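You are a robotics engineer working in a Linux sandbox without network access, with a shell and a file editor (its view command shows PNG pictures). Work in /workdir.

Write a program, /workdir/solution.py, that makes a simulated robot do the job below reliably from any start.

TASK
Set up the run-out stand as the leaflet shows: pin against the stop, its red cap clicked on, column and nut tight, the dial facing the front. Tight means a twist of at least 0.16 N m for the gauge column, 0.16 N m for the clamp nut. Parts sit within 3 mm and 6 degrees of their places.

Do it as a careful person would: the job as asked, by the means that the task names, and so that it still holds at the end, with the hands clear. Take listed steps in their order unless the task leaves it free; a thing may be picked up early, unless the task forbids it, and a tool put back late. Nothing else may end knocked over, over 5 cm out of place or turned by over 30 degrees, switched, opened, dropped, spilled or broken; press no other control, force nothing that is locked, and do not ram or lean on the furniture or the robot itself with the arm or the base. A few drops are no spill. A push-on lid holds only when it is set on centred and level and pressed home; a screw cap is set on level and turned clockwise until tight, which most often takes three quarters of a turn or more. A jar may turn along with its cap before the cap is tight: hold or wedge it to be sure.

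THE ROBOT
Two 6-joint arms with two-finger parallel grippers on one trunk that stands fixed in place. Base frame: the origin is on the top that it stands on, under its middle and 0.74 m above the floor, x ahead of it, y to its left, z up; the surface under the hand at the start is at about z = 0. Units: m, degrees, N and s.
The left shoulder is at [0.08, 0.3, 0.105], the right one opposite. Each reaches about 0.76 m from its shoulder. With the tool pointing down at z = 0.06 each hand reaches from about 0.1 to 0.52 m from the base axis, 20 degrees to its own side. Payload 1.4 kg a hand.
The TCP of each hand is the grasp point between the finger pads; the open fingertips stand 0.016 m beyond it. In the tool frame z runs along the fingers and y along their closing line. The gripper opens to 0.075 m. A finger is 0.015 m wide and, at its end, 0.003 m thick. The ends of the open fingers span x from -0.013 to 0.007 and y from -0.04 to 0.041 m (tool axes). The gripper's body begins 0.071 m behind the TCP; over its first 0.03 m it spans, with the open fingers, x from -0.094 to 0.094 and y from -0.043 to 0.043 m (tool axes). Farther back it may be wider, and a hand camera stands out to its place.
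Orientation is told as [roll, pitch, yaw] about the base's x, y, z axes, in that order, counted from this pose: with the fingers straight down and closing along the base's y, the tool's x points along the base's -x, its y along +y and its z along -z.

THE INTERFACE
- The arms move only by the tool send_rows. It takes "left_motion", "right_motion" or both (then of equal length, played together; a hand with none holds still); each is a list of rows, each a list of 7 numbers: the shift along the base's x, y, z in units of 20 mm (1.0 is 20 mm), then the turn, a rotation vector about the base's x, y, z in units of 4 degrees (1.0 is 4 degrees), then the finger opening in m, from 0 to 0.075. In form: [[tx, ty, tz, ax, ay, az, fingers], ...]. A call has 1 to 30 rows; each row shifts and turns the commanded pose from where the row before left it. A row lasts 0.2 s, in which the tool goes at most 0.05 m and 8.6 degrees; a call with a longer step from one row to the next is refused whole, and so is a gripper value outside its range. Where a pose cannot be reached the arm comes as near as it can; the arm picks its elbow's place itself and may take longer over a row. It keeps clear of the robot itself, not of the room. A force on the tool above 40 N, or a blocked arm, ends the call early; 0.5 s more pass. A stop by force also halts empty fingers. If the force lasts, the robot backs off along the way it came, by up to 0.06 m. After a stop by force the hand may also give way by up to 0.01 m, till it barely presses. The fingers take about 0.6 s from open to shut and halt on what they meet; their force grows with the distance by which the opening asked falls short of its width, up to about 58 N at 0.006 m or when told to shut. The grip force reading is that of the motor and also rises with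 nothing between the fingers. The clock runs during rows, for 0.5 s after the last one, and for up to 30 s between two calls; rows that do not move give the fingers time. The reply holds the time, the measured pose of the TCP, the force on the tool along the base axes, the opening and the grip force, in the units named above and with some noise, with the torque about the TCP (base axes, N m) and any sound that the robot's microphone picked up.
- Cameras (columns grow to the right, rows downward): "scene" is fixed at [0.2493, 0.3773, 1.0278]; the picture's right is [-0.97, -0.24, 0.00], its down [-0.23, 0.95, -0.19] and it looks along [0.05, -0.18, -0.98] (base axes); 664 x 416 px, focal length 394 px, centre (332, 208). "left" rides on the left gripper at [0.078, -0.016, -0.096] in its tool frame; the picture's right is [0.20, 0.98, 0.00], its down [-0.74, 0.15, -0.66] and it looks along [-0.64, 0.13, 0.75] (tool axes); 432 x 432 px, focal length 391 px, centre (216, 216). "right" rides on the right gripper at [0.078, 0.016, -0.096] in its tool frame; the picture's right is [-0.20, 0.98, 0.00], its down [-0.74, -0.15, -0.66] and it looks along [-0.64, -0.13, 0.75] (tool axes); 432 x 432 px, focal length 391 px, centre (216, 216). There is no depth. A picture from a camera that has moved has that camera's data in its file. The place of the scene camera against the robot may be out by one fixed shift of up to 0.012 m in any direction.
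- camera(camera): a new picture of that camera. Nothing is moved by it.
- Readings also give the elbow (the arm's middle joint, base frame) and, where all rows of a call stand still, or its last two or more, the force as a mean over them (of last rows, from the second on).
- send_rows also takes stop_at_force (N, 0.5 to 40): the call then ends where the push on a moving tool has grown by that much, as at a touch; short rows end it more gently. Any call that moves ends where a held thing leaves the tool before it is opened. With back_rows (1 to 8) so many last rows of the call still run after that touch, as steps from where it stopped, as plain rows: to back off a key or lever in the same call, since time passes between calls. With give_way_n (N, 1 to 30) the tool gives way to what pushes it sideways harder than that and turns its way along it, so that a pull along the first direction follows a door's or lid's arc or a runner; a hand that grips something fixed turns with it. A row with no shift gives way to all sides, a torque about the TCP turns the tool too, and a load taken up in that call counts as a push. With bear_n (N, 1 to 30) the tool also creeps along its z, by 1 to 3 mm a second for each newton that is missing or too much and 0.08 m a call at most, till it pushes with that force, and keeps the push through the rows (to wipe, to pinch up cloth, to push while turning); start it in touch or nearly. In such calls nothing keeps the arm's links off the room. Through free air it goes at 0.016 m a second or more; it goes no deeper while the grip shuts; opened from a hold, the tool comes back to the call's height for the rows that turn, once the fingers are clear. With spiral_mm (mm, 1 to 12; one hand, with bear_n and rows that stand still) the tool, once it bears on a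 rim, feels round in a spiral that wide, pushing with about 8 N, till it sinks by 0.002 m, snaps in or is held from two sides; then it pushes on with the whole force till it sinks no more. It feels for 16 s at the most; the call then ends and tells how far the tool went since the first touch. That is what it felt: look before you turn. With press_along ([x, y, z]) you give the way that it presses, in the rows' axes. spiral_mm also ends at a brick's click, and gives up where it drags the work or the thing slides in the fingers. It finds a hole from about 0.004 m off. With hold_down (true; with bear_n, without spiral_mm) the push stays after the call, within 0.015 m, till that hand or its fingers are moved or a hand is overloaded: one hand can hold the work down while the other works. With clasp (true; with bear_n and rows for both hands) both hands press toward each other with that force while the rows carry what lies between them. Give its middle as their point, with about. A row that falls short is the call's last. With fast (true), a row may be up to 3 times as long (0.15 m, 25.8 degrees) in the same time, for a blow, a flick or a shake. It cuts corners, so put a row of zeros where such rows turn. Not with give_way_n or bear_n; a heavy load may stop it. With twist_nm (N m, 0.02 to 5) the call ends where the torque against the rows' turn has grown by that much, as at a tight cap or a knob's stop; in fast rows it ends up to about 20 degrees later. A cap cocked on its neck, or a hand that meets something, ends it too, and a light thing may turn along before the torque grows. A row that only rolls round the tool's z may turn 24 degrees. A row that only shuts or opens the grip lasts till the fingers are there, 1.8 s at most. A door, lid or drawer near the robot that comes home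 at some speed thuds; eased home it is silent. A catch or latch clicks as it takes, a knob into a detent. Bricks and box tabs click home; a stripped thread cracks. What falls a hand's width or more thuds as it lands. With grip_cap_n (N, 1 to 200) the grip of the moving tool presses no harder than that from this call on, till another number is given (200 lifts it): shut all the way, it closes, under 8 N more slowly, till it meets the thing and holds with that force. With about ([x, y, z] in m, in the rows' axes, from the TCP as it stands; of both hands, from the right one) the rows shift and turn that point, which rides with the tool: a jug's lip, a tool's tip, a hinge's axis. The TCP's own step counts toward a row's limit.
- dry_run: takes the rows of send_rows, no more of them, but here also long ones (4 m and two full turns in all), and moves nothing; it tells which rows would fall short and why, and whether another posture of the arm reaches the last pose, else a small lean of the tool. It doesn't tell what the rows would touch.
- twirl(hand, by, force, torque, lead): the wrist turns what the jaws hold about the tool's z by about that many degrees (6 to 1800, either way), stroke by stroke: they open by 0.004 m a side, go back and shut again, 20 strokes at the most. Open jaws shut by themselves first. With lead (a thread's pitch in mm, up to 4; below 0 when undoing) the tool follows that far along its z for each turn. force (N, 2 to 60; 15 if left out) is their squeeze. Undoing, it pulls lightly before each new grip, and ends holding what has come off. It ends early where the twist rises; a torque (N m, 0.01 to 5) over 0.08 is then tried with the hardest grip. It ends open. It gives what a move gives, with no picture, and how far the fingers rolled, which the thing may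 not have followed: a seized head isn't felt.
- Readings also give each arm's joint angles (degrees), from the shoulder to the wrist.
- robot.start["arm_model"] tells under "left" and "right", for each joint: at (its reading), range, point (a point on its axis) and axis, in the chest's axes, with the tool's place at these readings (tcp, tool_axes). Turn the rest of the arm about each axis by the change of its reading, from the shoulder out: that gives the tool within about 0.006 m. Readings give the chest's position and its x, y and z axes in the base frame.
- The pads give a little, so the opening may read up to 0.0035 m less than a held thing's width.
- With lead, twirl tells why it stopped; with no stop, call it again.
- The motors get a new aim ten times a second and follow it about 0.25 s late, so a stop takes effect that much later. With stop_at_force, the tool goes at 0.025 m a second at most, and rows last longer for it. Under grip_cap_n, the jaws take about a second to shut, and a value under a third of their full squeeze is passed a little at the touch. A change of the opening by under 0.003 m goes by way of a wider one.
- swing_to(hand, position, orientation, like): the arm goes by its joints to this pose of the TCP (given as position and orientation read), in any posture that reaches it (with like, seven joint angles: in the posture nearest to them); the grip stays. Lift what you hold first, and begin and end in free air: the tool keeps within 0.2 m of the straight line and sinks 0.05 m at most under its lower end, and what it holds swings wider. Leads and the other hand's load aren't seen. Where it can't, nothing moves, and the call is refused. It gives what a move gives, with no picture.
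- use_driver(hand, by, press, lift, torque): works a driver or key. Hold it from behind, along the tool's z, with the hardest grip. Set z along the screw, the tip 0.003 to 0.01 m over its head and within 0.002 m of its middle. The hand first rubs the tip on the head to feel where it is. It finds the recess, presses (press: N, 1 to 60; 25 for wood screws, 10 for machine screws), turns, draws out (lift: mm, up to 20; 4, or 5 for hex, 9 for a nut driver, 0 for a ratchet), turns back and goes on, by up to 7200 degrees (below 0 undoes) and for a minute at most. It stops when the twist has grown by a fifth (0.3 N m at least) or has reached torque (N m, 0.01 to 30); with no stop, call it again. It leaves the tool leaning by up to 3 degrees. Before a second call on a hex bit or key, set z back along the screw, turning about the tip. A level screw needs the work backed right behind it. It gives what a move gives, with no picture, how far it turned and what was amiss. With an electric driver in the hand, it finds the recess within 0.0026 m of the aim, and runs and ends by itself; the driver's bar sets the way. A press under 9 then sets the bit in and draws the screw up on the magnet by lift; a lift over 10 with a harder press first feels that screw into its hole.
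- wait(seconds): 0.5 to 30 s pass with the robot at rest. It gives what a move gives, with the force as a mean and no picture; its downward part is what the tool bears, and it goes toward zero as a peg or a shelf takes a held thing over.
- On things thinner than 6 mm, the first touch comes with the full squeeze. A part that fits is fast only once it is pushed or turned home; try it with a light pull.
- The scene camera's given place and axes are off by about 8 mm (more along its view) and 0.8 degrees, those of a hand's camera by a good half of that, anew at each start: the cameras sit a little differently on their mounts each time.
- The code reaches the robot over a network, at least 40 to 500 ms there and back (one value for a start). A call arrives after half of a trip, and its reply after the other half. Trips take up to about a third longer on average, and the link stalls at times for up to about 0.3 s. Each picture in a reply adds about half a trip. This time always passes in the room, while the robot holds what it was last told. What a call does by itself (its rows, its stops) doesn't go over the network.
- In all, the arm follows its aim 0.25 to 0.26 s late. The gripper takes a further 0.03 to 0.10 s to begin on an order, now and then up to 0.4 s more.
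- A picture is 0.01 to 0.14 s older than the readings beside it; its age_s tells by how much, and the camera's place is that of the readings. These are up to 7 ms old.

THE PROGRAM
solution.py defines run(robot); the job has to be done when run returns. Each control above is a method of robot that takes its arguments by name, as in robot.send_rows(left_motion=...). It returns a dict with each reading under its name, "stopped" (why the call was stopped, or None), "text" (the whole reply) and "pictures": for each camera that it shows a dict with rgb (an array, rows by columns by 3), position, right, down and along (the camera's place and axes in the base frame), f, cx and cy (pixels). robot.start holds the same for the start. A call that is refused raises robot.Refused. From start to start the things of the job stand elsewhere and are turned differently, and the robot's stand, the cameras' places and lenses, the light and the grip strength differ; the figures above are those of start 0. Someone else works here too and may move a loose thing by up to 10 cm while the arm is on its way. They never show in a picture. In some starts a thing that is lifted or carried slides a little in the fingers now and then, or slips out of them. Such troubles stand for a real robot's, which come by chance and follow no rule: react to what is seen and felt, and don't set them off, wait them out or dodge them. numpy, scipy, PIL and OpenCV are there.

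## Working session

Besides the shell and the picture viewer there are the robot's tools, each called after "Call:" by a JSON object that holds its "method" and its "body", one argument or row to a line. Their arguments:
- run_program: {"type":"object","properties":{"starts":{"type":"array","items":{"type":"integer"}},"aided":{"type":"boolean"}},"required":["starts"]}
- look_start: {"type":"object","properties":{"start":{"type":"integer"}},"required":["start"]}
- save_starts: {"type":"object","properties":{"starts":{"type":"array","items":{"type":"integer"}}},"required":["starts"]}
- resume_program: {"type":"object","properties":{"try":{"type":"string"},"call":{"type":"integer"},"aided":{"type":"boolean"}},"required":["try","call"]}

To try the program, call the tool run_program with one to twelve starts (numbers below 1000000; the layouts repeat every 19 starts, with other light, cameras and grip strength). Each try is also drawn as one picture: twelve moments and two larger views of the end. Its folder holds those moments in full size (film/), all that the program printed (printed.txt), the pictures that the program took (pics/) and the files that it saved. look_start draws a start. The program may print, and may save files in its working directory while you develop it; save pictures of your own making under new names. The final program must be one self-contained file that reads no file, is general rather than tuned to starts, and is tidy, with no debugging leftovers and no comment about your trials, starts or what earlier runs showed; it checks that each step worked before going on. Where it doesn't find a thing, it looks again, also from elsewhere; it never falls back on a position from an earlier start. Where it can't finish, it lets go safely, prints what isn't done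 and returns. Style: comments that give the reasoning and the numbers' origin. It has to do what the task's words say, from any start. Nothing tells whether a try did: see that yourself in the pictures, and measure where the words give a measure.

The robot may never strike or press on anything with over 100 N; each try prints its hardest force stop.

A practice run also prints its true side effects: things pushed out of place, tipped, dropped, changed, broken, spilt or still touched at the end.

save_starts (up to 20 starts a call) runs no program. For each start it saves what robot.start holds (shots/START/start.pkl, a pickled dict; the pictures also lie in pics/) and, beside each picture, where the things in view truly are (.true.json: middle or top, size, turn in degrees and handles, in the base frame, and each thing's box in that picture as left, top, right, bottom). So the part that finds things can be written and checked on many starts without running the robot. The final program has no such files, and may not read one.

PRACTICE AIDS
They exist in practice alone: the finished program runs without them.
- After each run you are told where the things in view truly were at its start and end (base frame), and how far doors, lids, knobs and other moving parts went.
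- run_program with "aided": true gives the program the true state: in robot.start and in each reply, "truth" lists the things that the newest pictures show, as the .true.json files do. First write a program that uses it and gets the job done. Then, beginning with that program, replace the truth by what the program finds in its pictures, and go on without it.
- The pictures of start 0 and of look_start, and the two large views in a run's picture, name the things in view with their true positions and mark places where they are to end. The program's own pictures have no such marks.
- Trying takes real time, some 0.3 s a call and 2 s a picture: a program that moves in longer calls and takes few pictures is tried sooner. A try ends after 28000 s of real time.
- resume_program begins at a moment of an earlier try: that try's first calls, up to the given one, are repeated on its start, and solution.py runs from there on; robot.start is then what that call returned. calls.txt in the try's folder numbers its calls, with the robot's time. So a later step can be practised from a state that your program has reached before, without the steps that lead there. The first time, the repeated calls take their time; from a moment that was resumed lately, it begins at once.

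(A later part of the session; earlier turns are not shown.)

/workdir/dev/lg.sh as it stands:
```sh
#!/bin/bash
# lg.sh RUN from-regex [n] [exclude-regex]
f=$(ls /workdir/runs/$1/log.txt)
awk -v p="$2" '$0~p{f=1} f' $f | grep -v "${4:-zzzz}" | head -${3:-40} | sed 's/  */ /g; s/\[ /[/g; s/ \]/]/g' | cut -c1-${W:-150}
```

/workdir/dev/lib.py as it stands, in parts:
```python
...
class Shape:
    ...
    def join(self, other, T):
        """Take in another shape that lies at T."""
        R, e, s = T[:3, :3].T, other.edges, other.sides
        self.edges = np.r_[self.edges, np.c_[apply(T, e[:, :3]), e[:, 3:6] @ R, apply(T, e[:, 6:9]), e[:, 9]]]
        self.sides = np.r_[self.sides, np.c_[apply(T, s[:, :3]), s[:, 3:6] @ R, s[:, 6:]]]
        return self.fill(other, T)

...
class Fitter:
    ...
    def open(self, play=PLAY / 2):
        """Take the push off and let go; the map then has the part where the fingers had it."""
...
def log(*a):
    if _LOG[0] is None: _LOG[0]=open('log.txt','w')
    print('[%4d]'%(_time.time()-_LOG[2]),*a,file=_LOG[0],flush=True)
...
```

```bash
cd /workdir; for s in 11 12; do echo == $s; W=170 dev/lg.sh 024_start$s 'STEP 4' 75 'sight|tempered|plate '; done
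```

```text
== 11
[930] STEP 4 red cap t=376
[935] plan red cap direct inf via 12.7 84
[943] pick red cap [0. 0. 20.] [180. 0. 180.] [-78. 9. 94. 74. -1. -19.]
[944] sight red cap score 0.80 len 111 [-0.78 2.44 -0.49 0.21 0.14 -0.02] 85
[952] gripped 0.0344 60.1 [-0.87 -1.06 -0.34 -0.01 0.07 -0.28]
[955] hold score 0.88 len 90 [1.96 0.28 -3.26 -0.42 -0.23 0.02] SLID tilt 0.5 z 24.8 [(0, 23)] 86
[974] set down [467.7 342.2 45.6] [0. 0. 0.] False cost 9
[975] hold score 0.89 len 90 [-0.16 -0.05 0.08 0.18 -0.17 -0.] tilt 0.3 z 67.2 [(1, 69)] 87
[978] slide level 2.3 short 2.1 [-0.2 0.4 0.] [0.2 0.1 0.1] [0.5 -0.1 0.7]
[979] slide level 0.3 short 0.2 [-0.1 0.3 0.] [0. 0.1 0.1] [-0.4 0.2 -0.5]
[980] slide level -1.7 short -1.6 [-0.1 -0.2 0.] [0. -0.1 -0.1] [-2.8 0.2 2.6]
[981] slide level -3.7 short -1.7 [-0. 0.3 0.] [-0.3 0.1 -0.1] [0.7 -1.3 8.8]
[988] plan red cap direct 4.2
[994] pick red cap [-7.8 0. 15.5] [180. 60. 180.] [19. -10. 127. 6. 29. 18.]
[995] sight red cap score 0.84 len 51 [0.61 -0.71 -1.69 -1.17 -0.07 -0.01] 88
[1005] gripped 0.0336 60.2 [-0.27 0.22 1.33 0.09 -0.18 0.03]
[1008] hold score 0.80 len 75 [0.29 0.41 -0.5 -0.45 -1.3 0.45] tilt 0.1 z 65.0 [(1, 66)] 89
[1029] hold score 0.92 len 72 [-2.99 -0.16 4.94 0.07 -1.5 -0.01] SLID tilt 89.2 z 50.9 [(90, 56)] 90
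[1030] plate score 0.70 len 289 [-0.02 0.03 0.44 0.68 -0.16 -0.21] 91
[1030] tempered [-0.22 -0.07 0.13 0.44 -0.06 -0.08]
[1030] miss [1.19 10.81 9.34 0.28 -1.09 -0.79]
[1037] hold score 0.92 len 73 [0.29 0.2 -0.41 -0.17 -0.04 -0.] tilt 89.5 z 60.1 [(91, 64)] 92
[1037] plate score 0.72 len 372 [0.02 -0.03 0.46 0.61 0.05 -0.24] 93
[1037] tempered [-0.1 -0.08 0.12 0.42 0.05 -0.12]
[1037] miss [0.56 0.13 -0.03 0.4 -0.07 0.25]
[1040] slide level 14.2 short 14.7 [-0. 0. 0.2] [-0. 0. 0.1] [-0.5 1.4 -1.3]
[1041] slide level 12.2 short 12.0 [-0.5 0.2 -0.1] [-0.2 -0.1 0.1] [-0.5 -2.2 0.3]
[1042] slide level 10.2 short 9.8 [-0.8 0.3 -0.8] [-0.1 -0.1 0.1] [-1. -2. -1.1]
[1044] slide level 8.2 short 9.1 [-0.6 0.2 -1.] [0.4 -0. 0.2] [-0.7 -2.4 0.3]
[1047] slide level 6.2 short 8.6 [0.1 -0.1 -1.6] [1.1 0.1 0.2] [-2.8 -3.9 1.1]
[1050] slide push 5 short 8.7 [-0.1 0. -0.2] [0.5 -0. 0.2] [-1.6 -0.5 -0.7]
[1053] slide push 10 short 7.9 [0.4 -0.1 0.7] [0.6 -0. -0.2] [-1.6 -4.6 -0.7]
[1055] slide push 15 short 7.0 [-0.1 0. 0.3] [0.3 -0. -0.3] [-2.6 -7.4 -0.6]
[1058] slide push 20 short 5.6 [-0.8 0.3 -1.2] [0.2 -0.1 -0.5] [-4.7 -13.4 1.1]
[1061] slide push 20 short 4.9 [-0.3 0.1 -1.3] [0.5 0.1 -0.6] [-6.5 -13.9 1.1]
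[1063] slide push 25 short 3.7 [-0.4 0.1 -1.6] [0.5 -0. -0.4] [-9.9 -16.9 2.1]
[1066] slide push 25 short 3.2 [-0.2 0.1 -1.8] [0.6 -0. -0.4] [-9.9 -17.4 1.9]
[1068] slide push 30 short 1.9 [-0.3 0.1 -2.2] [0.6 -0.2 -0.7] [-9.5 -18.9 1.1]
[1070] slide push 30 short 0.7 [-0.3 0.1 -2.4] [0.5 -0.2 -0.7] [-10.9 -19.3 2.]
[1073] slide push 30 short 0.4 [-0.1 0. -2.4] [0.6 -0.2 -0.7] [-10.6 -20.8 2.8]
[1074] hold score 0.92 len 60 [0.18 0.19 -0.35 -0.16 -0.05 0.01] tilt 89.3 z 57.0 [(89, 62)] 94
[1074] insert red cap 0 short 1.2 False
[1081] hold score 0.92 len 73 [0.31 0.17 -0.37 -0.19 0. 0.07] tilt 89.8 z 60.5 [(91, 65)] 95
[1082] plate score 0.67 len 333 [-0.17 0.17 0.45 0.69 -0.01 -0.03] 96
[1082] tempered [-0.21 0.1 0.23 0.48 0.01 0.01]
[1082] miss [2.26 4.97 -0.29 0.11 -0.07 0.41]
[1088] hold score 0.92 len 73 [0.29 0.2 -0.4 -0.17 -0.02 0.] tilt 89.7 z 59.7 [(91, 64)] 97
[1088] plate score 0.67 len 372 [-1.16 0.34 0.93 0.55 0.09 0.14] 98
[1088] tempered [-1.19 0.39 0.62 0.39 0.07 0.12]
[1088] miss [1.21 0.6 0.87 0.25 -0.07 0.11]
[1095] hold score 0.92 len 73 [0.27 0.19 -0.37 -0.16 -0.03 0.01] tilt 89.7 z 60.2 [(91, 64)] 99
[1095] plate score 0.67 len 372 [-1.24 0.21 0.82 0.54 0.11 0.2] 100
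[1095] tempered [-1.18 0.27 0.52 0.38 0.05 0.13]
[1095] miss [0.04 -0.42 0.26 0.26 -0.09 -0.11]
[1101] slide level 13.8 short 12.9 [-0.5 0.2 -0.4] [-0.1 -0. -0.4] [-1.1 -1.6 -1.2]
[1103] slide level 11.8 short 11.9 [-0.1 0. -0.4] [0.2 -0.2 0.] [-1.1 -1.4 -0.1]
[1104] slide level 9.8 short 10.2 [-0.3 0.1 -0.9] [0.2 -0.2 0.2] [0. -1.9 -1.2]
[1105] slide level 7.8 short 9.3 [-0.2 0.1 -1.9] [0.7 -0.1 0.3] [-1.6 -2.1 0.9]
[1108] slide level 5.8 short 8.7 [0.4 -0.1 -1.9] [0.7 -0.1 0.1] [-2.8 -3.2 0.2]
[1110] slide push 5 short 8.8 [0.3 -0.1 -0.5] [0.4 -0.2 0.] [-0.7 -1.9 -1.1]
[1113] slide push 10 short 8.3 [-0. 0. -0.4] [-0. 0. -0.5] [-0.5 -4.5 -0.7]
[1115] slide push 15 short 6.5 [-0.1 0. -1.7] [0.2 0.1 -0.4] [-4.1 -9.7 0.4]
[1118] slide push 15 short 6.1 [-0.1 0. -1.6] [0.6 0.2 -0.2] [-4.3 -7.5 -0.8]
[1120] slide push 20 short 5.2 [0.4 -0.1 -0.9] [0.7 0.2 -0.5] [-5.6 -11.6 -0.6]
[1123] slide push 25 short 4.0 [0.4 -0.1 -1.] [0.3 0. -0.6] [-5.6 -14.2 0.2]
[1126] slide push 25 short 3.3 [0.1 -0. -1.4] [0.6 0.2 -0.6] [-6.8 -17. 1.2]
[1128] slide push 30 short 1.8 [-0.2 0.1 -1.6] [0.7 0.1 -0.6] [-8.5 -18.1 1.5]
[1131] slide push 30 short 0.1 [-0.4 0.1 -2.1] [0.7 0.1 -0.7] [-9.9 -18.7 1.1]
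[1133] slide push 30 short -1.2 [-0. 0. -2.2] [0.9 -0. -0.7] [-11.4 -19. 3.2]
[1135] slide push 30 short -2.5 [0.3 -0.1 -2.4] [1.2 -0. -0.9] [-11. -19.7 2.8]
[1137] slide push 30 short -4.2 [0.4 -0.1 -2.7] [1. -0.1 -0.9] [-9.5 -18.3 3.]
[1139] slide push 30 short -35.3 [-6.3 2.4 20.5] [-9.2 1.1 -0.3] [-0.6 -0.9 0.3]
[1139] insert red cap 1 short -35.3 False
[1144] KEYS {'heard': 'thud, thud, thud'}
[1145] plate score 0.39 len 420 [0.29 0.26 0.36 0.4 -0.46 -0.18] 101
== 12
[1098] STEP 4 red cap t=531
[1104] plan red cap direct inf via 14.6 84
[1111] pick red cap [1.6 0. 19.9] [180. -10. 180.] [-70. 4. 102. 69. 10. -100.]
[1113] sight red cap score 0.33 len 108 [-0.38 4.63 0.07 0.15 -0.14 -0.02] 90
[1113] sight red cap score 0.74 len 107 [-0.56 8.54 1.8 -0.44 0.85 -0.13] 91
[1116] sight red cap score 0.72 len 110 [-0.07 -0.48 0.76 -0.29 0.21 0.04] 92
[1122] gripped 0.0344 55.2 [0.31 -0.7 -0.11 0.36 0.13 0.09]
[1125] hold score 0.82 len 89 [2.25 0.28 -2.23 -0.08 -0.1 0.] SLID tilt 1.0 z 27.4 [(0, 23)] 93
[1156] set down [510.2 192.4 45.7] [0. 0. 0.] False cost 10
[1157] hold score 0.83 len 89 [-0.07 0.05 -0.03 -0. 0.03 0.01] tilt 0.1 z 68.8 [(0, 70)] 94
[1161] slide level 1.5 short 0.2 [-0.6 0.6 0.] [0.1 -0.1 -0.3] [-0.1 -0.7 -0.2]
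[1162] slide level -0.5 short -0.8 [0. 0.4 0.] [0.1 -0.1 -0.3] [0. -0.9 5.2]
[1164] slide level -2.5 short -1.2 [-0. 0.7 0.] [-0. 0. -0.3] [-0.2 -3.8 8.4]
[1173] plan red cap direct 4.6
[1180] pick red cap [-7.8 0. 15.5] [180. 60. 180.] [-34. 25. 80. 53. -58. -69.]
[1181] sight red cap score 0.76 len 48 [-0.15 -0.49 0.15 0.19 1.63 0.02] 95
[1188] gripped 0.0343 55.0 [0.01 -1.23 0.09 -0.3 0.13 0.02]
[1192] hold score 0.85 len 85 [0.6 0.17 0.05 0.04 1.63 -0.21] tilt 0.6 z 64.9 [(1, 65)] 96
[1214] hold score 0.76 len 85 [0.78 0.23 0.14 0.02 1.5 -0.22] tilt 89.4 z 59.3 [(91, 56)] 97
[1214] plate score 0.70 len 302 [1.53 1.01 0.52 0.58 -0.62 -0.49] 98
[1214] tempered [1.07 0.82 0.36 0.42 -0.28 -0.24]
[1214] miss [6.63 8.02 2.4 -0.34 -0.08 -0.49]
[1223] hold score 0.80 len 85 [0.8 0.28 0.12 -0.03 1.48 -0.19] tilt 88.9 z 61.6 [(90, 59)] 99
[1223] plate score 0.74 len 349 [0.21 0.45 0.49 0.4 -0.37 -0.26] 100
[1223] tempered [-0.02 0.38 0.32 0.3 -0.18 -0.14]
[1223] miss [0.9 0.62 0.03 0.37 -0.09 0.2]
[1227] slide level 13.7 short 12.6 [-0.7 0.6 -1.] [-0.3 -0.1 -0.2] [-0.1 -1.1 0.2]
[1228] slide level 11.7 short 11.3 [-0.5 0.4 -1.4] [0.1 -0.1 -0.2] [-0.1 -1.1 -0.4]
[1230] slide level 9.7 short 10.0 [-0.8 0.7 -1.9] [0.3 -0. -0.2] [-0.7 -1.7 -0.2]
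[1233] slide level 7.7 short 9.5 [-0.4 0.3 -1.3] [0.6 -0.1 -0.2] [-2.8 -2.9 -1.]
[1236] slide level 5.7 short 9.1 [-0.3 0.2 -1.2] [1. -0.3 -0.1] [-5. -2.8 0.6]
[1239] slide push 5 short 9.2 [-0. 0. -0.8] [0.2 -0.4 -0.1] [-1.6 -0.8 0.9]
[1243] slide push 10 short 8.3 [0.2 -0.1 -0.4] [0.1 -0.5 -0.2] [-3.2 -3.1 0.]
[1246] slide push 15 short 7.1 [-0.4 0.3 -0.5] [-0.1 -0.4 -0.3] [-6.6 -8.8 1.5]
[1249] slide push 15 short 6.4 [-0.8 0.6 -1.5] [-0. -0.3 -0.2] [-9.7 -9.9 2.]
[1253] slide push 20 short 5.1 [-0.1 0.1 -0.6] [0.4 -0.3 -0.6] [-10.8 -10.9 1.6]
[1256] slide push 20 short 4.5 [0. -0. -1.] [0.6 -0.2 -0.6] [-15.1 -11.9 3.4]
[1259] slide push 25 short 3.2 [0.1 -0.1 -1.6] [0.7 -0.3 -0.7] [-16.5 -13.7 3.2]
[1262] slide push 25 short 2.7 [0.4 -0.3 -1.8] [0.8 -0.4 -0.9] [-17.9 -14.3 3.9]
[1265] slide push 30 short 1.5 [0.4 -0.4 -1.8] [0.9 -0.3 -1.2] [-18.5 -17.6 3.4]
[1267] slide push 30 short 0.8 [0.3 -0.3 -2.2] [1.5 -0.3 -1.4] [-19.2 -18.3 3.7]
[1269] hold score 0.77 len 67 [0.63 0.24 0.25 -0.02 2.05 -0.18] tilt 88.5 z 58.9 [(89, 57)] 101
[1269] insert red cap 0 short 0.6 False
[1277] hold score 0.80 len 85 [0.62 0.22 0.08 0.04 2.31 -0.25] tilt 89.5 z 63.9 [(91, 62)] 102
[1277] plate score 0.71 len 329 [0.67 0.35 0.3 0.49 -0.47 0.1] 103
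[1277] tempered [0.45 0.36 0.19 0.36 -0.23 0.08]
[1277] miss [2.28 3.19 -2.5 -0.32 0.13 0.05]
[1286] hold score 0.82 len 83 [0.68 0.31 0.01 -0.03 2.34 -0.21] tilt 89.3 z 61.9 [(91, 59)] 104
[1286] plate score 0.70 len 355 [0.75 0.8 0.57 0.62 -0.39 0.07] 105
[1286] tempered [0.6 0.78 0.44 0.48 -0.21 0.07]
[1286] miss [0.29 -0.49 -0.24 -0.09 0.02 0.32]
[1294] slide level 14.7 short 15.9 [0.5 -0.4 -0.2] [0.1 0.1 0.2] [0.1 -0.4 0.4]
[1296] slide level 12.7 short 14.0 [-0.2 0.1 -1.8] [-0.1 0.1 0.1] [-0.4 -2.1 -0.3]
[1297] slide level 10.7 short 11.4 [-0.4 0.3 -2.8] [-0. 0. 0.1] [-0.1 -2.7 -0.3]
[1298] slide level 8.7 short 8.8 [-0.3 0.2 -2.1] [-0.2 -0.1 -0.2] [0.2 1. -0.7]
[1300] slide level 6.7 short 7.6 [-0.4 0.3 -2.] [0. -0. -0.2] [-2.2 -1.8 1.4]
[1303] slide level 4.7 short 7.3 [0.2 -0.2 -3.2] [0.6 -0. -0.2] [-2.8 -2.6 0.2]
[1305] slide push 5 short 7.3 [0.2 -0.2 -1.3] [0.3 -0. -0.2] [-0.8 -1.4 -1.]
[1308] slide push 10 short 6.0 [-0.1 0.1 -1.] [0. -0.1 -0.3] [-4. -3.7 -0.6]
[1311] slide push 10 short 5.7 [-0.2 0.1 -2.6] [0. -0.1 -0.3] [-3.5 -5.7 0.4]
[1313] slide push 15 short 4.5 [-0.3 0.2 -2.] [0.2 -0. -0.3] [-5.5 -7.2 -0.8]
[1317] slide push 15 short 3.7 [-0.5 0.4 -2.8] [0.2 -0.1 -0.3] [-6.9 -9.2 -1.2]
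[1320] slide push 20 short 2.3 [-0.8 0.6 -3.1] [0.4 -0. -0.5] [-9.4 -9.9 -0.3]
[1322] slide push 20 short 1.5 [-0.5 0.4 -3.1] [0.4 -0. -0.6] [-9.6 -10.2 0.1]
[1326] slide push 25 short -0.4 [-0.5 0.3 -2.8] [0.4 -0. -0.9] [-11.8 -13.3 -0.1]
[1329] slide push 25 short -2.2 [-0.2 0.1 -2.5] [0.6 -0. -0.9] [-12.9 -13.7 2.]
[1332] slide push 25 short -5.2 [-0.1 0.1 -2.6] [0.3 -0.1 -0.9] [-10.9 -12.3 0.3]
[1335] slide push 25 short -7.7 [-0.3 0.3 -1.9] [0.3 -0.1 -0.9] [-14. -12.6 2.5]
[1337] slide push 25 short -8.5 [-0.4 0.3 -2.2] [0.9 -0.3 -0.8] [-16.2 -14.6 4.6]
[1340] slide push 30 short -10.1 [-0.8 0.7 -2.7] [0.6 -0.6 -1.3] [-21. -15.5 8.]
[1342] slide push 30 short -11.2 [-1.7 1.4 -3.3] [0.7 -0.6 -1.2] [-21.9 -17.3 8.7]
[1344] slide push 30 short -11.6 [-1.5 1.2 -3.5] [1. -0.8 -1.3] [-22.4 -17.9 9.2]
[1346] hold score 0.68 len 39 [0.42 0.03 0.75 -0.17 0.69 0.26] tilt 86.5 z 56.6 [(87, 57)] 106
[1346] insert red cap 1 short -11.5 False
[1354] hold score 0.74 len 84 [0.71 0.19 -0. -0.24 0.39 0.26] tilt 87.3 z 60.2 [(89, 58)] 107
```

```bash
cd /workdir; sed -n 228,250p src/h_fitter.py; cat dev/debug.py; cat dev/ed.py; sed -n 1,60p src/b_parts.py
```

```text
            if match and match.score > least:
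                best, least = match, match.score + 0.06     # a slide has to fit clearly better than none
                bench.hold = self.survey.mount @ match.pose
                self.first_hold = bench.hold if slid else hold
        if best: log('  hold', 'score %.2f len %d' % (best.score, best.length), six(offset(np.eye(4), bench.hold @ inv(hold))), 'SLID' * (hold is not self.first_hold), 'tilt %.1f z %.1f' % (angle((self.survey.camera(view.q) @ best.pose)[:3, 2], Z), apply(self.survey.camera(view.q) @ best.pose, kind.middle)[2] / MM), [(t[2], round(t[0][2] / MM)) for t in true(kind) or []], snap('hold', view, [(kind.shape, best.pose)]))  #dbg
        if not best:
            log('  hold NOT SEEN', snap('hold', view, [(kind.shape, expected)]))  #dbg
            self.hand.grip(0)       # a new reading of the opening tells whether it is gone

    def plate_here(self, view):
        """The plate's pose as this very picture has it, so that what is left of the arm's errors cancels."""
        bench = self.bench
        stand, screens = bench.stand(), bench.screens(view, [bench.plate] + bench.fitted())
        expected, covariance = self.survey.expect(view.q, bench.plate.key)
        spread = 2 * covariance + doubt([0.7, 0.7, 0.3], 0.1)
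        match = view.match(stand, expected, spread, screens)
        if match: log('  plate', 'score %.2f len %d' % (match.score, match.length), six(offset(expected, match.pose)), snap('plate', view, [(stand, match.pose)] + ([(bench.held.kind.shape, inv(self.survey.mount) @ bench.hold)] if bench.held else [])))  #dbg
        if not match or match.length < 60:      # too little of it is in view to tell
            return bench.pose(bench.plate)
        if match.score < bench.SURE:            # it may have been pushed along
            pushed = doubt([5, 5, 0.3], [0.1, 0.1, 2])
            wide = view.match(stand, expected, covariance + pushed, screens)
            if wide and wide.score > max(bench.SURE, match.score + 0.12):
import pickle as _pickle, time as _time
import warnings; warnings.filterwarnings("ignore",message="Gimbal")
np.set_printoptions(precision=2,suppress=True,linewidth=200)
_LOG=[None,0,_time.time()]
def log(*a):
    if _LOG[0] is None: _LOG[0]=open('log.txt','w')
    print('[%4d]'%(_time.time()-_LOG[2]),*a,file=_LOG[0],flush=True)
def six(v): return (np.asarray(v)*np.r_[[1000]*3,[1/DEG]*3]).round(2)
def show(T): return '%s %s'%((T[:3,3]*1000).round(1),Rotation.from_matrix(T[:3,:3]).as_euler('xyz',degrees=True).round(1))
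def draw(view,items,scale=2):
    im=cv2.resize(np.ascontiguousarray(view.rgb[:,:,::-1]),None,fx=scale,fy=scale,interpolation=cv2.INTER_CUBIC)
    for k,(shape,pose) in enumerate(items):
        P=view.trace(shape,pose)[0]
        for u in (view.pixels(apply(pose,P))+0.5)*scale-0.5:
            cv2.circle(im,(int(round(u[0]*4)),int(round(u[1]*4))),3,[(0,255,255),(255,0,255),(255,255,0),(0,0,255)][k%4],-1,cv2.LINE_AA,2)
    return im
def snap(tag,view,items):
    _LOG[1]+=1
    cv2.imwrite('d%03d_%s.jpg'%(_LOG[1],tag.replace(' ','_')),draw(view,items)[::-1,::-1][100:],[1,88])
    return _LOG[1]
_TAP=[]
def tap(h,aim,n,options):
    extra={k:v for k,v in h.reply.items() if k not in h.robot.start and 'mean force' not in k and 'joints allow' not in k and k!='stops so far'}
    if extra: log('   KEYS',str(extra)[:400])
    _TAP.append(dict(side=h.side,t=h.reply['time'],aim=h.arm.solve(aim),q=h.q,n=n,opt=options,stopped=h.reply['stopped'],force=h.force,moment=h.reply[h.side+'_moment'],joints=h.reply[h.side+'_joint angles']))
    if len(_TAP)%10==0: _pickle.dump(_TAP,open('tap.pkl','wb'))
def dump(b,number,attempt):
    s=b.survey
    _pickle.dump(dict(side=b.hand.side,q=b.hand.q,errors=s.errors,mount=s.mount,spots=b.spots,barred=b.hand.barred,things=[(t.kind.name,b.pose(t),t.seat,t is b.held) for t in b.things]),open('state_%02d_%d.pkl'%(number,attempt),'wb'))
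_TRUE={}
_NAMES={'test pin':'stepped test pin','red cap':'turning cap','base plate':'stand base','holder':'gauge holder'}
def note_truth(reply):
    L=reply.get('truth') or []
    L=L['things'] if isinstance(L,dict) else L
    for n in {t['name'] for t in L}: _TRUE[n]=[(t['centre'],t['yaw'],t['tilt']) for t in L if t['name']==n]
    return L
def true(kind): return _TRUE.get(_NAMES.get(kind.name,kind.name))
_VIEWS=[]
def keep(b,thing,views,last,hints):
    s=b.survey
    _pickle.dump(dict(side=b.hand.side,start={k:v for k,v in b.hand.robot.start.items()},q=b.hand.q,errors=s.errors,mount=s.mount,kind=thing.kind.name,last=last,hints=hints,true=true(thing.kind),
      things=[(t.kind.name,b.pose(t),t.seat) for t in b.things if t is not thing],views=[(v.picture,v.q,v.gap) for v in views[:12]]),open('lost_%03d.pkl'%_LOG[1],'wb'))
def judge(job):
    for c in ('scene',job.bench.hand.side): note_truth(job.robot.camera(camera=c))
    if not true(PLATE): return ''
    c,yaw,_=true(PLATE)[0];P=frame(about(Z,yaw),[c[0],c[1],0]);out=[]
    for kind,seat in STEPS:
        want=apply(seat,kind.middle)
        for c,y,t in true(kind) or []:
            d=(apply(inv(P),np.array(c))-want)*1000
            if np.linalg.norm(d)<40: out.append('%s %.1f%s'%(kind.name.split()[0 if kind in(DIAL,VEE) else 1],np.linalg.norm(d),'/%d/%d'%((y-yaw+180)%360-180,t) if kind in(ARM,DIAL) else ''))
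    return 't=%.0f '%job.bench.hand.reply['time']+', '.join(out)
def judge_one(bench,kind):
    if not true(PLATE): return ''
    c,yaw,_=true(PLATE)[0];P=frame(about(Z,yaw),[c[0],c[1],0]);out=[]
    for k,seat in STEPS:
        for c,y,t in (true(kind) or []) if k is kind else []:
            d=(apply(inv(P),np.array(c))-apply(seat,kind.middle))*1000
            if np.linalg.norm(d)<40: out.append('TRUE %s/%d/%d'%(d.round(1),(y-yaw+90)%180-90,t))
    return ' '.join(out)
def sub(f,*pairs):
    p='/workdir/src/'+f+('' if f.endswith('.py') else '.py');s=open(p).read()
    for a,b in zip(pairs[::2],pairs[1::2]):
        assert s.count(a)==1,(f,s.count(a),a[:70])
        s=s.replace(a,b)
    open(p,'w').write(s)
def cut(f,start,end,new):
    p='/workdir/src/'+f+('' if f.endswith('.py') else '.py');s=open(p).read()
    assert s.count(start)==1,(f,s.count(start),start)
    i=s.index(start);j=s.index(end,i+1) if end else len(s)
    open(p,'w').write(s[:i]+new+s[j:])


# ---------------------------------------------------------------- the hand and the parts, in millimetres

# Cuts through a finger in tool axes: z, x at its back and front, y inside and outside from half the opening.
FINGER = np.array([(13.4, -4.8, 7.0, -0.2, 2.7), (-12.9, -28.6, 6.9, 0.7, 7.5), (-52, -62.7, 7.1, 3.2, 23.7)])
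OPEN = 0.075


def fingers(gap):
    shape = Shape(2.5)
    for side in (-1, 1):
        cuts = [np.array([(x, side * (gap / 2 / MM + y), z) for x, y in ((back, i), (front, i), (front, o), (back, o))])
                for z, back, front, i, o in FINGER]
        shape.line(cuts[0][0], cuts[0][1]).line(cuts[0][1], cuts[0][2])
        for a, b in zip(cuts, cuts[1:]):
            shape.solid(np.r_[a, b]).line(a[0], b[0]).line(a[2], b[2]).line(a[1], b[1], weight=0.3)
    return shape


# The sizes of the parts were measured in close-ups of the hand cameras. Each part's frame lies in the middle
# of its foot. On the plate, x runs from the stop to the cap and y from the front to the back.
PLATE_TOP, PIN_LINE, SOCKET, DOWELS, ROD_HOLE, STUD = 22.0, -33.5, -85.2, 45.1, 8.5, 44.5
HOLDER_TOP, DIAL_HUB = 46.0, 72.5


def base_plate():
    shape = Shape(4).box((-103.9, -65.8, 2.6), (103.9, 65.8, PLATE_TOP))
    shape.spacing = 1.5
    # What shows of a hole in the black plate is the foot of its 1.5 mm chamfer.
    shape.loop([(SOCKET + 8.5 * a, PIN_LINE + 8.5 * b, PLATE_TOP - 1.5) for a, b in ((-1, -1), (1, -1), (1, 1), (-1, 1))], 1.5 * Z)
    shape.ring((0, ROD_HOLE, PLATE_TOP - 1.5), 5.2, sunk=1.5)
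    pegs = [(a * DOWELS, PIN_LINE + 13 * b, 3, 6.6) for a in (-1, 1) for b in (-1, 1)] + [(0, STUD, 4, 5.5)]
    for x, y, radius, height in pegs:
        shape.ring((x, y, PLATE_TOP + height), radius).block((x - 2, y - 2, PLATE_TOP), (x + 2, y + 2, PLATE_TOP + 6))
    return shape


def vee_block():
    outline = (-22, 0), (22, 0), (22, 40), (12, 40), (0, 28), (-12, 40), (-22, 40)
    shape = Shape().prism([(-13, y, z) for y, z in outline], 26 * X).block((-13, -22, 0), (13, 22, 28))
    for side in (-1, 1):
        shape.solid([(x, side * y, z) for x in (-13, 13) for y, z in ((0, 28), (22, 28), (22, 40), (12, 40))])
    return shape


def end_stop():
    return Shape().box((-8, -8, 0), (8, 8, 61.4))


def test_pin():
    # The ends weigh more, as only they tell where along its length it lies.
    return Shape(2.5).lathe([(6, 0.4, 2), (6, 137.8, 2)]).join(pin_step(), np.eye(4))


def pin_step():
    return Shape(1).lathe([(4, 137.8, 0), (4, 149.5, 0.7)])


def red_cap():
```

```bash
cd /workdir; cat > dev/capsum.py <<'E'
import re,sys,glob
for f in sorted(sum([glob.glob(p+'/log.txt') for p in sys.argv[1:]],[])):
    on=False;out=[];cur=[]
    for l in open(f):
        if 'STEP' in l: on='red cap' in l
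        if not on: continue
        m=re.search(r'slide (level|push) (\S+) short (\S+) \[([^\]]*)\] \[[^\]]*\] \[([^\]]*)\]',l)
        if m:
            z=float(m[4].split()[2]);F=[float(x) for x in m[5].split()]
            cur.append((m[1],float(m[2]),float(m[3]),z,(F[0]**2+F[1]**2)**.5))
        h=re.search(r'hold score.* z (\S+) \[\((\d+), (\d+)\)',l)
        if h and 'insert' not in l:
            if not cur or cur[0][1]<8: last=(h[1],h[3]);cur=[]
        if 'insert red cap' in l:
            lv=[c for c in cur if c[0]=='level'];ps=[c for c in cur if c[0]=='push']
            print(f.split('/')[1],'z',last,'|',' '.join('%.0f'%c[2] for c in lv),'dz',' '.join('%.1f'%c[3] for c in lv[:4]),'|',' '.join('%d:%.0f(%.0f)'%(c[1],c[2],c[4]) for c in ps[:9]),l.split()[-1]);cur=[]
E
python dev/capsum.py 'runs/024_*' 'runs/023_*' 'runs/022_*' 'runs/021_*' | cut -c1-230
```

```text
Traceback (most recent call last):
  File "/workdir/dev/capsum.py", line 16, in <module>
    print(f.split('/')[1],'z',last,'|',' '.join('%.0f'%c[2] for c in lv),'dz',' '.join('%.1f'%c[3] for c in lv[:4]),'|',' '.join('%d:%.0f(%.0f)'%(c[1],c[2],c[4]) for c in ps[:9]),l.split()[-1]);cur=[]
                              ^^^^
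NameError: name 'last' is not defined. Did you mean: 'list'?
```

```bash
cd /workdir; sed -i 's/on=False;out=\[\];cur=\[\]/on=False;out=[];cur=[];last=None/' dev/capsum.py; python dev/capsum.py 'runs/024_*' 'runs/023_*' 'runs/022_*' 'runs/021_*' 'runs/020_*'| cut -c5-210 | sed "s/'//g"; ls runs | tail -50 | tr '\n' ' '
```

```text
start1 z None | 14 12 10 8 7 3 1 -0 -2 dz -0.4 -0.5 -0.2 -0.1 | 5:-2(6) 10:-3(10) 10:-4(13) 15:-5(22) True
start14 z None | 3 3 16 dz 0.0 0.0 -0.2 | 5:10(1) 5:7(4) 5:7(5) 10:-1(2) 10:-3(6) 10:-4(8) 15:-4(9) 20:-6(14) True
start5 z None | 2 0 -1 14 11 10 9 8 dz 0.0 0.0 0.0 -0.1 | 5:8(7) 10:6(12) 10:6(13) 15:-1(4) 15:-4(14) True
start9 z None | 2 0 -0 -1 15 13 12 8 7 4 2 0 -1 -2 dz 0.0 0.0 0.0 0.0 | 5:-2(5) 10:-4(7) 10:-4(10) 15:-5(17) True
start0 z None | 0 0 -0 14 11 11 9 7 4 2 0 -0 dz 0.0 0.0 0.0 -1.2 | 5:-2(1) 5:-2(3) 10:-4(7) 10:-4(7) 15:-6(11) True
start10 z None | 2 1 14 10 10 8 6 2 2 -0 -2 dz 0.0 0.0 1.3 0.1 | 5:-4(2) 5:-4(6) 10:-5(7) 10:-5(10) 15:-8(13) True
start14 z None | 2 2 2 13 11 10 9 8 dz 0.0 0.0 0.0 -1.4 | 5:0(0) 5:-2(4) 5:-3(5) 10:-3(5) 15:-5(11) 15:-5(12) 20:-6(12) True
start10 z (59.1, 59) | 13 11 9 8 7 6 dz 0.1 -0.3 -0.7 -1.1 | 5:-0(2) 5:-3(4) 5:-4(6) 10:-6(10) 10:-7(10) True
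start11 z (61.2, 61) | 13 11 10 8 8 dz 0.1 -0.9 -1.0 -1.2 | 5:3(0) 5:-1(3) 5:-2(6) 10:-3(9) 10:-4(9) 15:-4(9) 20:-5(16) True
start2 z (61.2, 59) | 13 10 9 8 7 7 dz -0.2 -1.0 -0.4 -0.5 | 5:3(1) 5:-1(3) 5:-2(6) 5:-2(9) 10:-3(8) 15:-6(15) True
start3 z (60.6, 58) | 14 12 10 9 8 dz -0.7 -0.5 -0.8 -1.1 | 5:9(2) 10:9(4) 15:7(7) 15:7(9) 20:6(13) 20:5(18) 20:4(19) 25:3(21) 25:2(23) False
start3 z (60.9, 58) | 14 12 10 8 8 7 dz 0.0 -0.1 -0.8 -0.1 | 5:7(1) 10:7(4) 15:5(6) 15:4(11) 15:3(11) 15:2(11) 15:1(10) 20:-4(12) 20:-6(19) False
start3 z (61.2, 59) | 14 11 10 7 5 3 1 -0 -2 dz 0.0 -0.1 -0.0 0.3 | 5:-3(5) 10:-4(12) 15:-5(16) 20:-7(21) 20:-7(25) 25:-8(31) False
start3 z (60.9, 59) | 13 10 9 7 5 3 1 -1 -2 dz 0.2 0.2 0.9 0.8 | 5:-3(5) 10:-4(11) 15:-4(16) 20:-6(21) 20:-7(24) 25:-8(27) 30:-13(24) False
start3 z (61.0, 60) | 12 10 9 8 5 4 2 -0 -3 dz -0.2 -0.2 0.1 -0.5 | 5:-7(3) 5:-7(5) 10:-8(7) 15:-8(13) 20:-10(16) 20:-10(17) 25:-13(17) False
start6 z (61.7, 61) | 14 13 11 9 7 5 3 0 -1 -2 dz -0.9 -0.5 -1.4 -1.4 | 5:-1(3) 10:-2(6) 15:-4(11) True
start7 z (61.0, 61) | 14 12 10 8 6 4 2 0 -2 dz -0.3 -0.5 -1.0 -1.3 | 5:-3(6) 10:-4(10) 10:-4(11) 15:-6(19) True
start8 z (58.5, 60) | 14 11 10 9 8 dz -0.1 0.5 0.2 -0.8 | 5:3(1) 5:-1(2) 5:-2(4) 10:-2(8) 15:-3(7) 20:-5(10) True
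start1 z (62.2, 67) | 14 12 11 9 8 8 dz 1.2 0.8 -0.2 -0.1 | 5:8(2) 10:7(6) 15:6(12) 20:6(11) 25:4(17) 25:4(19) 30:3(22) False
start1 z (60.9, 66) | 14 12 11 9 8 8 dz 0.5 0.6 -0.3 -0.3 | 5:8(2) 10:7(4) 15:7(8) 20:6(11) 25:5(16) 30:4(19) 30:3(23) False
start1 z (61.2, 59) | 13 12 10 9 8 dz -0.3 -0.3 -0.8 -0.5 | 5:8(5) 10:7(7) 15:1(2) 15:-2(10) 15:-4(17) True
start11 z (60.1, 64) | 15 12 10 9 9 dz 0.2 -0.1 -0.8 -1.0 | 5:9(2) 10:8(5) 15:7(8) 20:6(14) 20:5(15) 25:4(20) 25:3(20) 30:2(21) 30:1(22) False
start11 z (60.2, 64) | 13 12 10 9 9 dz -0.4 -0.4 -0.9 -1.9 | 5:9(2) 10:8(5) 15:6(11) 15:6(9) 20:5(13) 25:4(15) 25:3(18) 30:2(20) 30:0(21) False
start12 z (61.6, 59) | 13 11 10 10 9 dz -1.0 -1.4 -1.9 -1.3 | 5:9(2) 10:8(4) 15:7(11) 15:6(14) 20:5(15) 20:4(19) 25:3(21) 25:3(23) 30:2(26) False
start12 z (61.9, 59) | 16 14 11 9 8 7 dz -0.2 -1.8 -2.8 -2.1 | 5:7(2) 10:6(5) 10:6(7) 15:4(9) 15:4(12) 20:2(14) 20:2(14) 25:-0(18) 25:-2(19) False
start12 z (61.0, 59) | 16 15 12 11 8 6 4 1 -0 -2 dz -0.1 -0.6 -0.1 0.1 | 5:-4(2) 5:-4(4) 10:-4(7) 15:-6(11) 15:-6(15) 20:-7(18) 20:-7(19) 25:-8(21) 30:-8(22) False
start12 z (61.4, 59) | 14 13 11 8 6 4 3 1 -1 dz -1.7 -1.8 -1.2 -1.3 | 5:-3(2) 5:-4(4) 10:-5(9) 10:-5(9) 15:-6(12) 20:-6(14) 25:-8(22) 25:-9(25) 30:-11(29) False
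start13 z (61.8, 61) | 13 10 10 8 5 4 2 -1 -2 dz -0.4 -0.8 -0.9 -1.1 | 5:-2(6) 10:-4(10) 10:-4(9) 15:-5(13) True
start14 z (59.3, 61) | 14 14 12 11 10 dz -2.1 -2.1 -2.1 -2.3 | 5:9(1) 10:8(6) 15:7(10) 15:7(6) 20:5(14) 20:4(11) 20:-5(11) True
start15 z (59.3, 61) | 15 13 11 9 8 6 4 1 -0 -1 dz -0.2 -0.3 -0.5 -0.3 | 5:-2(1) 10:-4(8) 10:-4(9) 15:-6(13) True
start16 z (60.0, 60) | 13 12 10 9 6 4 2 0 -1 dz -0.9 -0.2 -1.0 -1.8 | 5:-1(2) 10:-1(5) 15:-4(8) True
start4 z (61.6, 58) | 14 12 10 8 6 4 2 0 -1 -2 dz -0.2 0.5 0.0 0.5 | 5:-2(7) 10:-3(11) 10:-4(18) True
start5 z (60.1, 59) | 14 12 10 8 7 4 2 -0 -1 dz -1.0 -1.0 -0.7 -0.6 | 5:-2(6) 10:-3(10) 15:-4(11) True
016_start3 016_start4 016_start5 016_start6 016_start7 016_start8 016_start9 017_start10 017_start11 017_start12 017_start13 017_start14 017_start15 017_start16 017_start17 017_start18 018_start1 018_start14 018_start5 018_start9 019_start1 020_start1 020_start14 020_start5 020_start9 021_start0 021_start10 021_start14 021_start2 021_start3 021_start6 022_start0 022_start10 022_start11 022_start2 022_start3 022_start6 022_start7 022_start8 023_start11 024_start1 024_start11 024_start12 024_start13 024_start14 024_start15 024_start16 024_start4 024_start5 024_start9 
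```

```bash
cd /workdir; cat src/d_view.py
```

```text
# ---------------------------------------------------------------- pictures

# pose: in the camera's frame; score: the share of the visible edge that was found;
# length: the weight of that visible edge; H, b: the normal equations of a further nudge.
Match = namedtuple('Match', 'pose score length H b')


def sample(image, pixels):
    return cv2.remap(image, pixels.astype(np.float32), None, cv2.INTER_LINEAR)


def doubled(normals):
    """Directions by their doubled angles, so that light-to-dark and dark-to-light agree."""
    return np.c_[normals[:, 0] ** 2 - normals[:, 1] ** 2, 2 * normals[:, 0] * normals[:, 1]]


def agreement(field, pixels, normals, weights):
    """How well a field of edge directions fits an outline, for each row of places of its points."""
    return sample(field, pixels).reshape(len(pixels), -1) @ (doubled(normals) * weights[:, None]).ravel() / weights.sum()


class View:
    """One picture; that of a hand camera comes with the joint readings and the opening."""
    RAIL_ROW = 380      # below this row the gripper's own rail fills a hand camera's picture
    FAINT = 0.04        # an edge of this contrast per pixel counts half

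    def __init__(self, picture, q=None, gap=None):
        self.picture, self.q, self.gap, self.rgb = picture, q, gap, picture['rgb']
        self.f, self.centre = float(picture['f']), np.array([picture['cx'], picture['cy']], np.float32) - 0.5
        self.size = np.array([self.rgb.shape[1], self.rgb.shape[0] if q is None else self.RAIL_ROW])
        self.tone = cv2.GaussianBlur(self.rgb.astype(np.float32), (0, 0), 0.7)
        self.hand, self.blind, self.claimed = Shape(), np.zeros(self.rgb.shape[:2], np.uint8), None
        # The field holds each pixel's edge direction, as a doubled angle.
        gx, gy = (self._contrast(cv2.Sobel(self.tone, -1, *d) / 8) for d in ((1, 0), (0, 1)))
        xx, yy, xy = (gx * gx).sum(2), (gy * gy).sum(2), (gx * gy).sum(2)
        faint = (self.FAINT * (self.tone.mean(2) + 25)) ** 2
        self.field = (np.dstack([xx - yy, 2 * xy]) / (xx + yy + faint)[..., None]).astype(np.float32)
        self.field[self.size[1]:], self.blind[self.size[1]:] = 0, 1

    @staticmethod
    def _contrast(change):
        """Brightness and colour changes side by side; colour counts double, as shadows have none."""
        grey = change.mean(-1, keepdims=True)
        return np.concatenate([grey, (change - grey) * (2 / 3 ** 0.5)], -1)

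    def pixels(self, points):
        return self.f * points[..., :2] / points[..., 2:] + self.centre

    def shows(self, point, radius=0.0):
        """Whether any of a ball lies within the picture's frame."""
        return point[2] > 0.02 and (abs(self.pixels(point) - self.size / 2) < self.size / 2 + self.f * radius / point[2]).all()

    def rays(self, pixels):
        return np.concatenate([(pixels - self.centre) / self.f, np.ones(pixels.shape[:-1] + (1,))], -1)

    def cover(self, shape, pose):
        """A mask of the pixels that a shape's solids fill."""
        mask = np.zeros(self.rgb.shape[:2], np.uint8)
        for corners in shape.corners:
            points = apply(pose, corners)
            near, far = points[points[:, 2] < 0.02], points[points[:, 2] >= 0.02]
            if len(far):        # what reaches behind the camera is cut off just before it
                share = (0.02 - near[:, None, 2:]) / (far[:, 2:] - near[:, None, 2:])
                points = np.r_[far, (near[:, None] + share * (far - near[:, None])).reshape(-1, 3)]
                cv2.fillConvexPoly(mask, cv2.convexHull(self.pixels(points).round().astype(np.int32)), 1)
        return mask

    def set_hand(self, mount):
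        """From now on the fingers hide things, and their own outline is no evidence."""
        self.hand = Shape().join(fingers(self.gap), inv(mount))
        mask = self.cover(self.hand, np.eye(4))
        self.field[cv2.morphologyEx(mask, cv2.MORPH_GRADIENT, np.ones((7, 7))) > 0] = 0
        self.blind |= mask

    def without(self, traces):
        """A copy in which edges at the given points, with the given normals, are spoken for."""
        view = copy.copy(self)
        view.claimed = np.zeros_like(self.field)
        for points, normals in traces:
            reach = normals[:, ::-1] * [1, -1] * (0.002 * self.f / points[:, 2:])
            for a, b, direction in zip(self.pixels(points) - reach, self.pixels(points) + reach, doubled(normals)):
                cv2.line(view.claimed, a.round().astype(int), b.round().astype(int), direction.tolist(), 5)
        view.field = self.field * ((view.claimed * self.field).sum(2) <= 0.7 * np.linalg.norm(self.field, axis=2))[..., None]
        return view

    def colours(self):
        """Each pixel's colour, by ratios that hold in any light; the 8 keeps the grain of dark pixels out."""
        r, g, b = self.tone.transpose(2, 0, 1) + 8
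        return np.select([r > 1.7 * g, (b > 1.25 * g) & (b > 1.6 * r), (np.minimum(r, g) > 1.5 * b) & (r > 0.85 * g),
                          g - np.maximum(r, (r + b) / 2) > 0.04 * (r + g + b)], [RED, BLUE, BRASS, MAT], GREY)

    @staticmethod
    def silhouette(shape, pose):
        """The edges of a shape that face the camera: points on them, their normals in the picture, their weights."""
        points, tangents, weights = shape.outline(inv(pose)[:3, 3])
        seen, along = apply(pose, points), tangents @ pose[:3, :3].T
        along = along[:, :2] - seen[:, :2] / seen[:, 2:] * along[:, 2:]
        length = np.linalg.norm(along, axis=1)
        ok = (seen[:, 2] > 0.02) & (length > 0.2)
        return points[ok], along[ok, ::-1] * [1, -1] / length[ok, None], weights[ok] * np.minimum(1, length[ok])

    def trace(self, shape, pose, others=None):
        """The part of a silhouette that is in the picture and not hidden."""
        whole = self.silhouette(shape, pose)
        seen = apply(pose, whole[0])
        uv = self.pixels(seen)
        ok = (uv > 3).all(1) & (uv < self.size - 4).all(1)
        for screen, margin in (self.hand, 1.2 * MM), (others, 0.3 * MM):
            if screen is not None and len(screen.solids):
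                ok[ok] = ~screen.hides(seen[ok], np.zeros(3), margin)
        return tuple(a[ok] for a in whole)

    def _motion(self, pose, points):
        """The pixels of a shape's points, and how they move with a nudge (n x 2 x 6)."""
        seen = apply(pose, points)
        g = np.concatenate([np.tile(np.eye(2), (len(seen), 1, 1)), -seen[:, :2, None] / seen[:, 2:, None]], 2)
        g = g * (self.f / seen[:, 2:, None]) @ pose[:3, :3]
        return self.pixels(seen), np.concatenate([g, np.cross(points[:, None], g)], 2)

    def _edges_near(self, uv, normals, reach):
        """The three strongest edges across each point: their offsets in pixels and their strength."""
        steps = np.arange(-reach - 1, reach + 1.1, 0.5)
        tone = 0
        for aside in (-1.5, 0, 1.5):
            where = (uv + aside * normals[:, ::-1] * [1, -1])[:, None] + steps[:, None] * normals[:, None]
            tone = tone + cv2.remap(self.tone, where.astype(np.float32), None, cv2.INTER_LINEAR,
                                    borderMode=cv2.BORDER_REPLICATE) / 3
        slope = np.linalg.norm(self._contrast(tone[:, 2:] - tone[:, :-2]), axis=2)
        a, b, c = slope[:, :-2], slope[:, 1:-1], slope[:, 2:]
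        peak = np.where((b >= a) & (b > c), b / (tone[:, 2:-2].mean(2) + 25), 0)
        where = steps[2:-2] + 0.25 * (a - c) / np.minimum(a - 2 * b + c, -1e-6)
        best = np.argsort(-peak, 1)[:, :3]
        peak, where = np.take_along_axis(peak, best, 1), np.take_along_axis(where, best, 1)
        return np.where(peak > 0, where, 99.0), peak ** 2 / (peak ** 2 + self.FAINT ** 2)

    def pull(self, pose, trace, reach):
        """How the edges within reach (pixels) pull on a traced shape."""
        points, normals, weights = trace
        uv, motion = self._motion(pose, points)
        where, strength = self._edges_near(uv, normals, np.ceil(reach))
        if self.claimed is not None:        # another thing's edge may hide this one, but doesn't speak for it
            taken = (sample(self.claimed, uv[None])[0] * doubled(normals)).sum(1) > 0.7
            strength, weights = strength * ~taken[:, None], weights * np.where(taken, 0.4, 1)
        like = strength * np.exp(-0.5 * (where / (0.45 * reach)) ** 2)
        share = like / (like.sum(1, keepdims=True) + 0.1)       # the 0.1 stands for "none of these"
        J = np.einsum('ni,nij->nj', normals, motion)
        found = (strength * np.exp(-0.5 * (where / 1.2) ** 2)).max(1)
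        H, b = (J.T * (share.sum(1) * weights)) @ J, J.T @ ((share * where).sum(1) * weights)
        # Glints and blur make a body look up to 0.3 mm larger or smaller, which must not pass for its distance.
        away = np.r_[apply(pose, points).mean(0) @ pose[:3, :3], 0, 0, 0]
        size = np.sqrt(((J @ away) ** 2).mean()) * np.linalg.norm(away) / self.f
        away *= 0.3 * MM / max(size, 0.002)
        lean = H @ away / (1 + away @ H @ away)
        return Match(pose, found @ weights / weights.sum(), weights.sum(), H - np.outer(lean, H @ away), b - lean * (away @ b))

    def apart(self, shape, A, B):
        """How far the edges of a shape at one pose look from those at another, in metres across the line of sight."""
        points, normals, _ = self.silhouette(shape, B)
        a, b = apply(A, points), apply(B, points)
        return np.percentile(abs(((self.pixels(a) - self.pixels(b)) * normals).sum(1)) * b[:, 2] / self.f, 90)

    def _starts(self, pose, trace, covariance, count):
        """The best places for a trace on a grid over the three widest directions of doubt."""
        points, normals, weights = (a[::1 + len(a) // 200] for a in trace)
        uv, motion = self._motion(pose, points)
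        root = np.linalg.cholesky(covariance)
        across = np.einsum('ni,nij->nj', normals, motion) @ root
        power, directions = np.linalg.eigh(across.T @ across / len(uv))
        sigmas = np.sqrt(np.maximum(power[-3:], 1e-9))      # pixels that one standard deviation moves the edge
        halves = np.minimum((2.7 * sigmas / 1.2).round(), [6, 15, 22]).astype(int)
        grid = np.stack(np.meshgrid(*(np.arange(-n, n + 1) * 2.7 / max(n, 1) for n in halves)), -1).reshape(-1, 3)
        grid = grid[(grid ** 2).sum(1) < 3 ** 2]
        steps = grid @ (root @ directions[:, -3:]).T
        field = cv2.GaussianBlur(self.field, (0, 0), max(1.0, 1.5 * sigmas[2] / 22))
        scores = agreement(field, uv + np.tensordot(steps, motion, (1, 2)), normals, weights) - 0.004 * (grid ** 2).sum(1)
        starts = []
        while len(starts) < count and scores.max() > -1:
            best = scores.argmax()
            starts.append(nudge(pose, steps[best]))
            scores[np.linalg.norm((grid - grid[best]) * sigmas, axis=1) < 3] = -2
        return starts

    def match(self, shape, expected, covariance, others=None, tries=3):
        """Fit a shape that is expected at a pose; None if too little of it is in view."""
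        trace = self.trace(shape, expected, others)
        if len(trace[0]) < 12:
            return None
        weight, best, best_value = np.linalg.inv(covariance), None, -np.inf
        for pose in self._starts(expected, trace, covariance, tries):
            for reaches in ((5, 4, 3), (3, 2, 2, 2)):
                trace = self.trace(shape, pose, others)
                if len(trace[0]) < 12:
                    break
                for reach in reaches:
                    fit = self.pull(pose, trace, reach)
                    pose = nudge(pose, np.linalg.solve(fit.H + weight, fit.b + weight @ offset(pose, expected)))
            else:
                fit, away = self.pull(pose, trace, 2), offset(expected, pose)
                value = fit.score - 0.003 * away @ weight @ away
                if value > best_value:
                    best, best_value = fit, value
        return best
```

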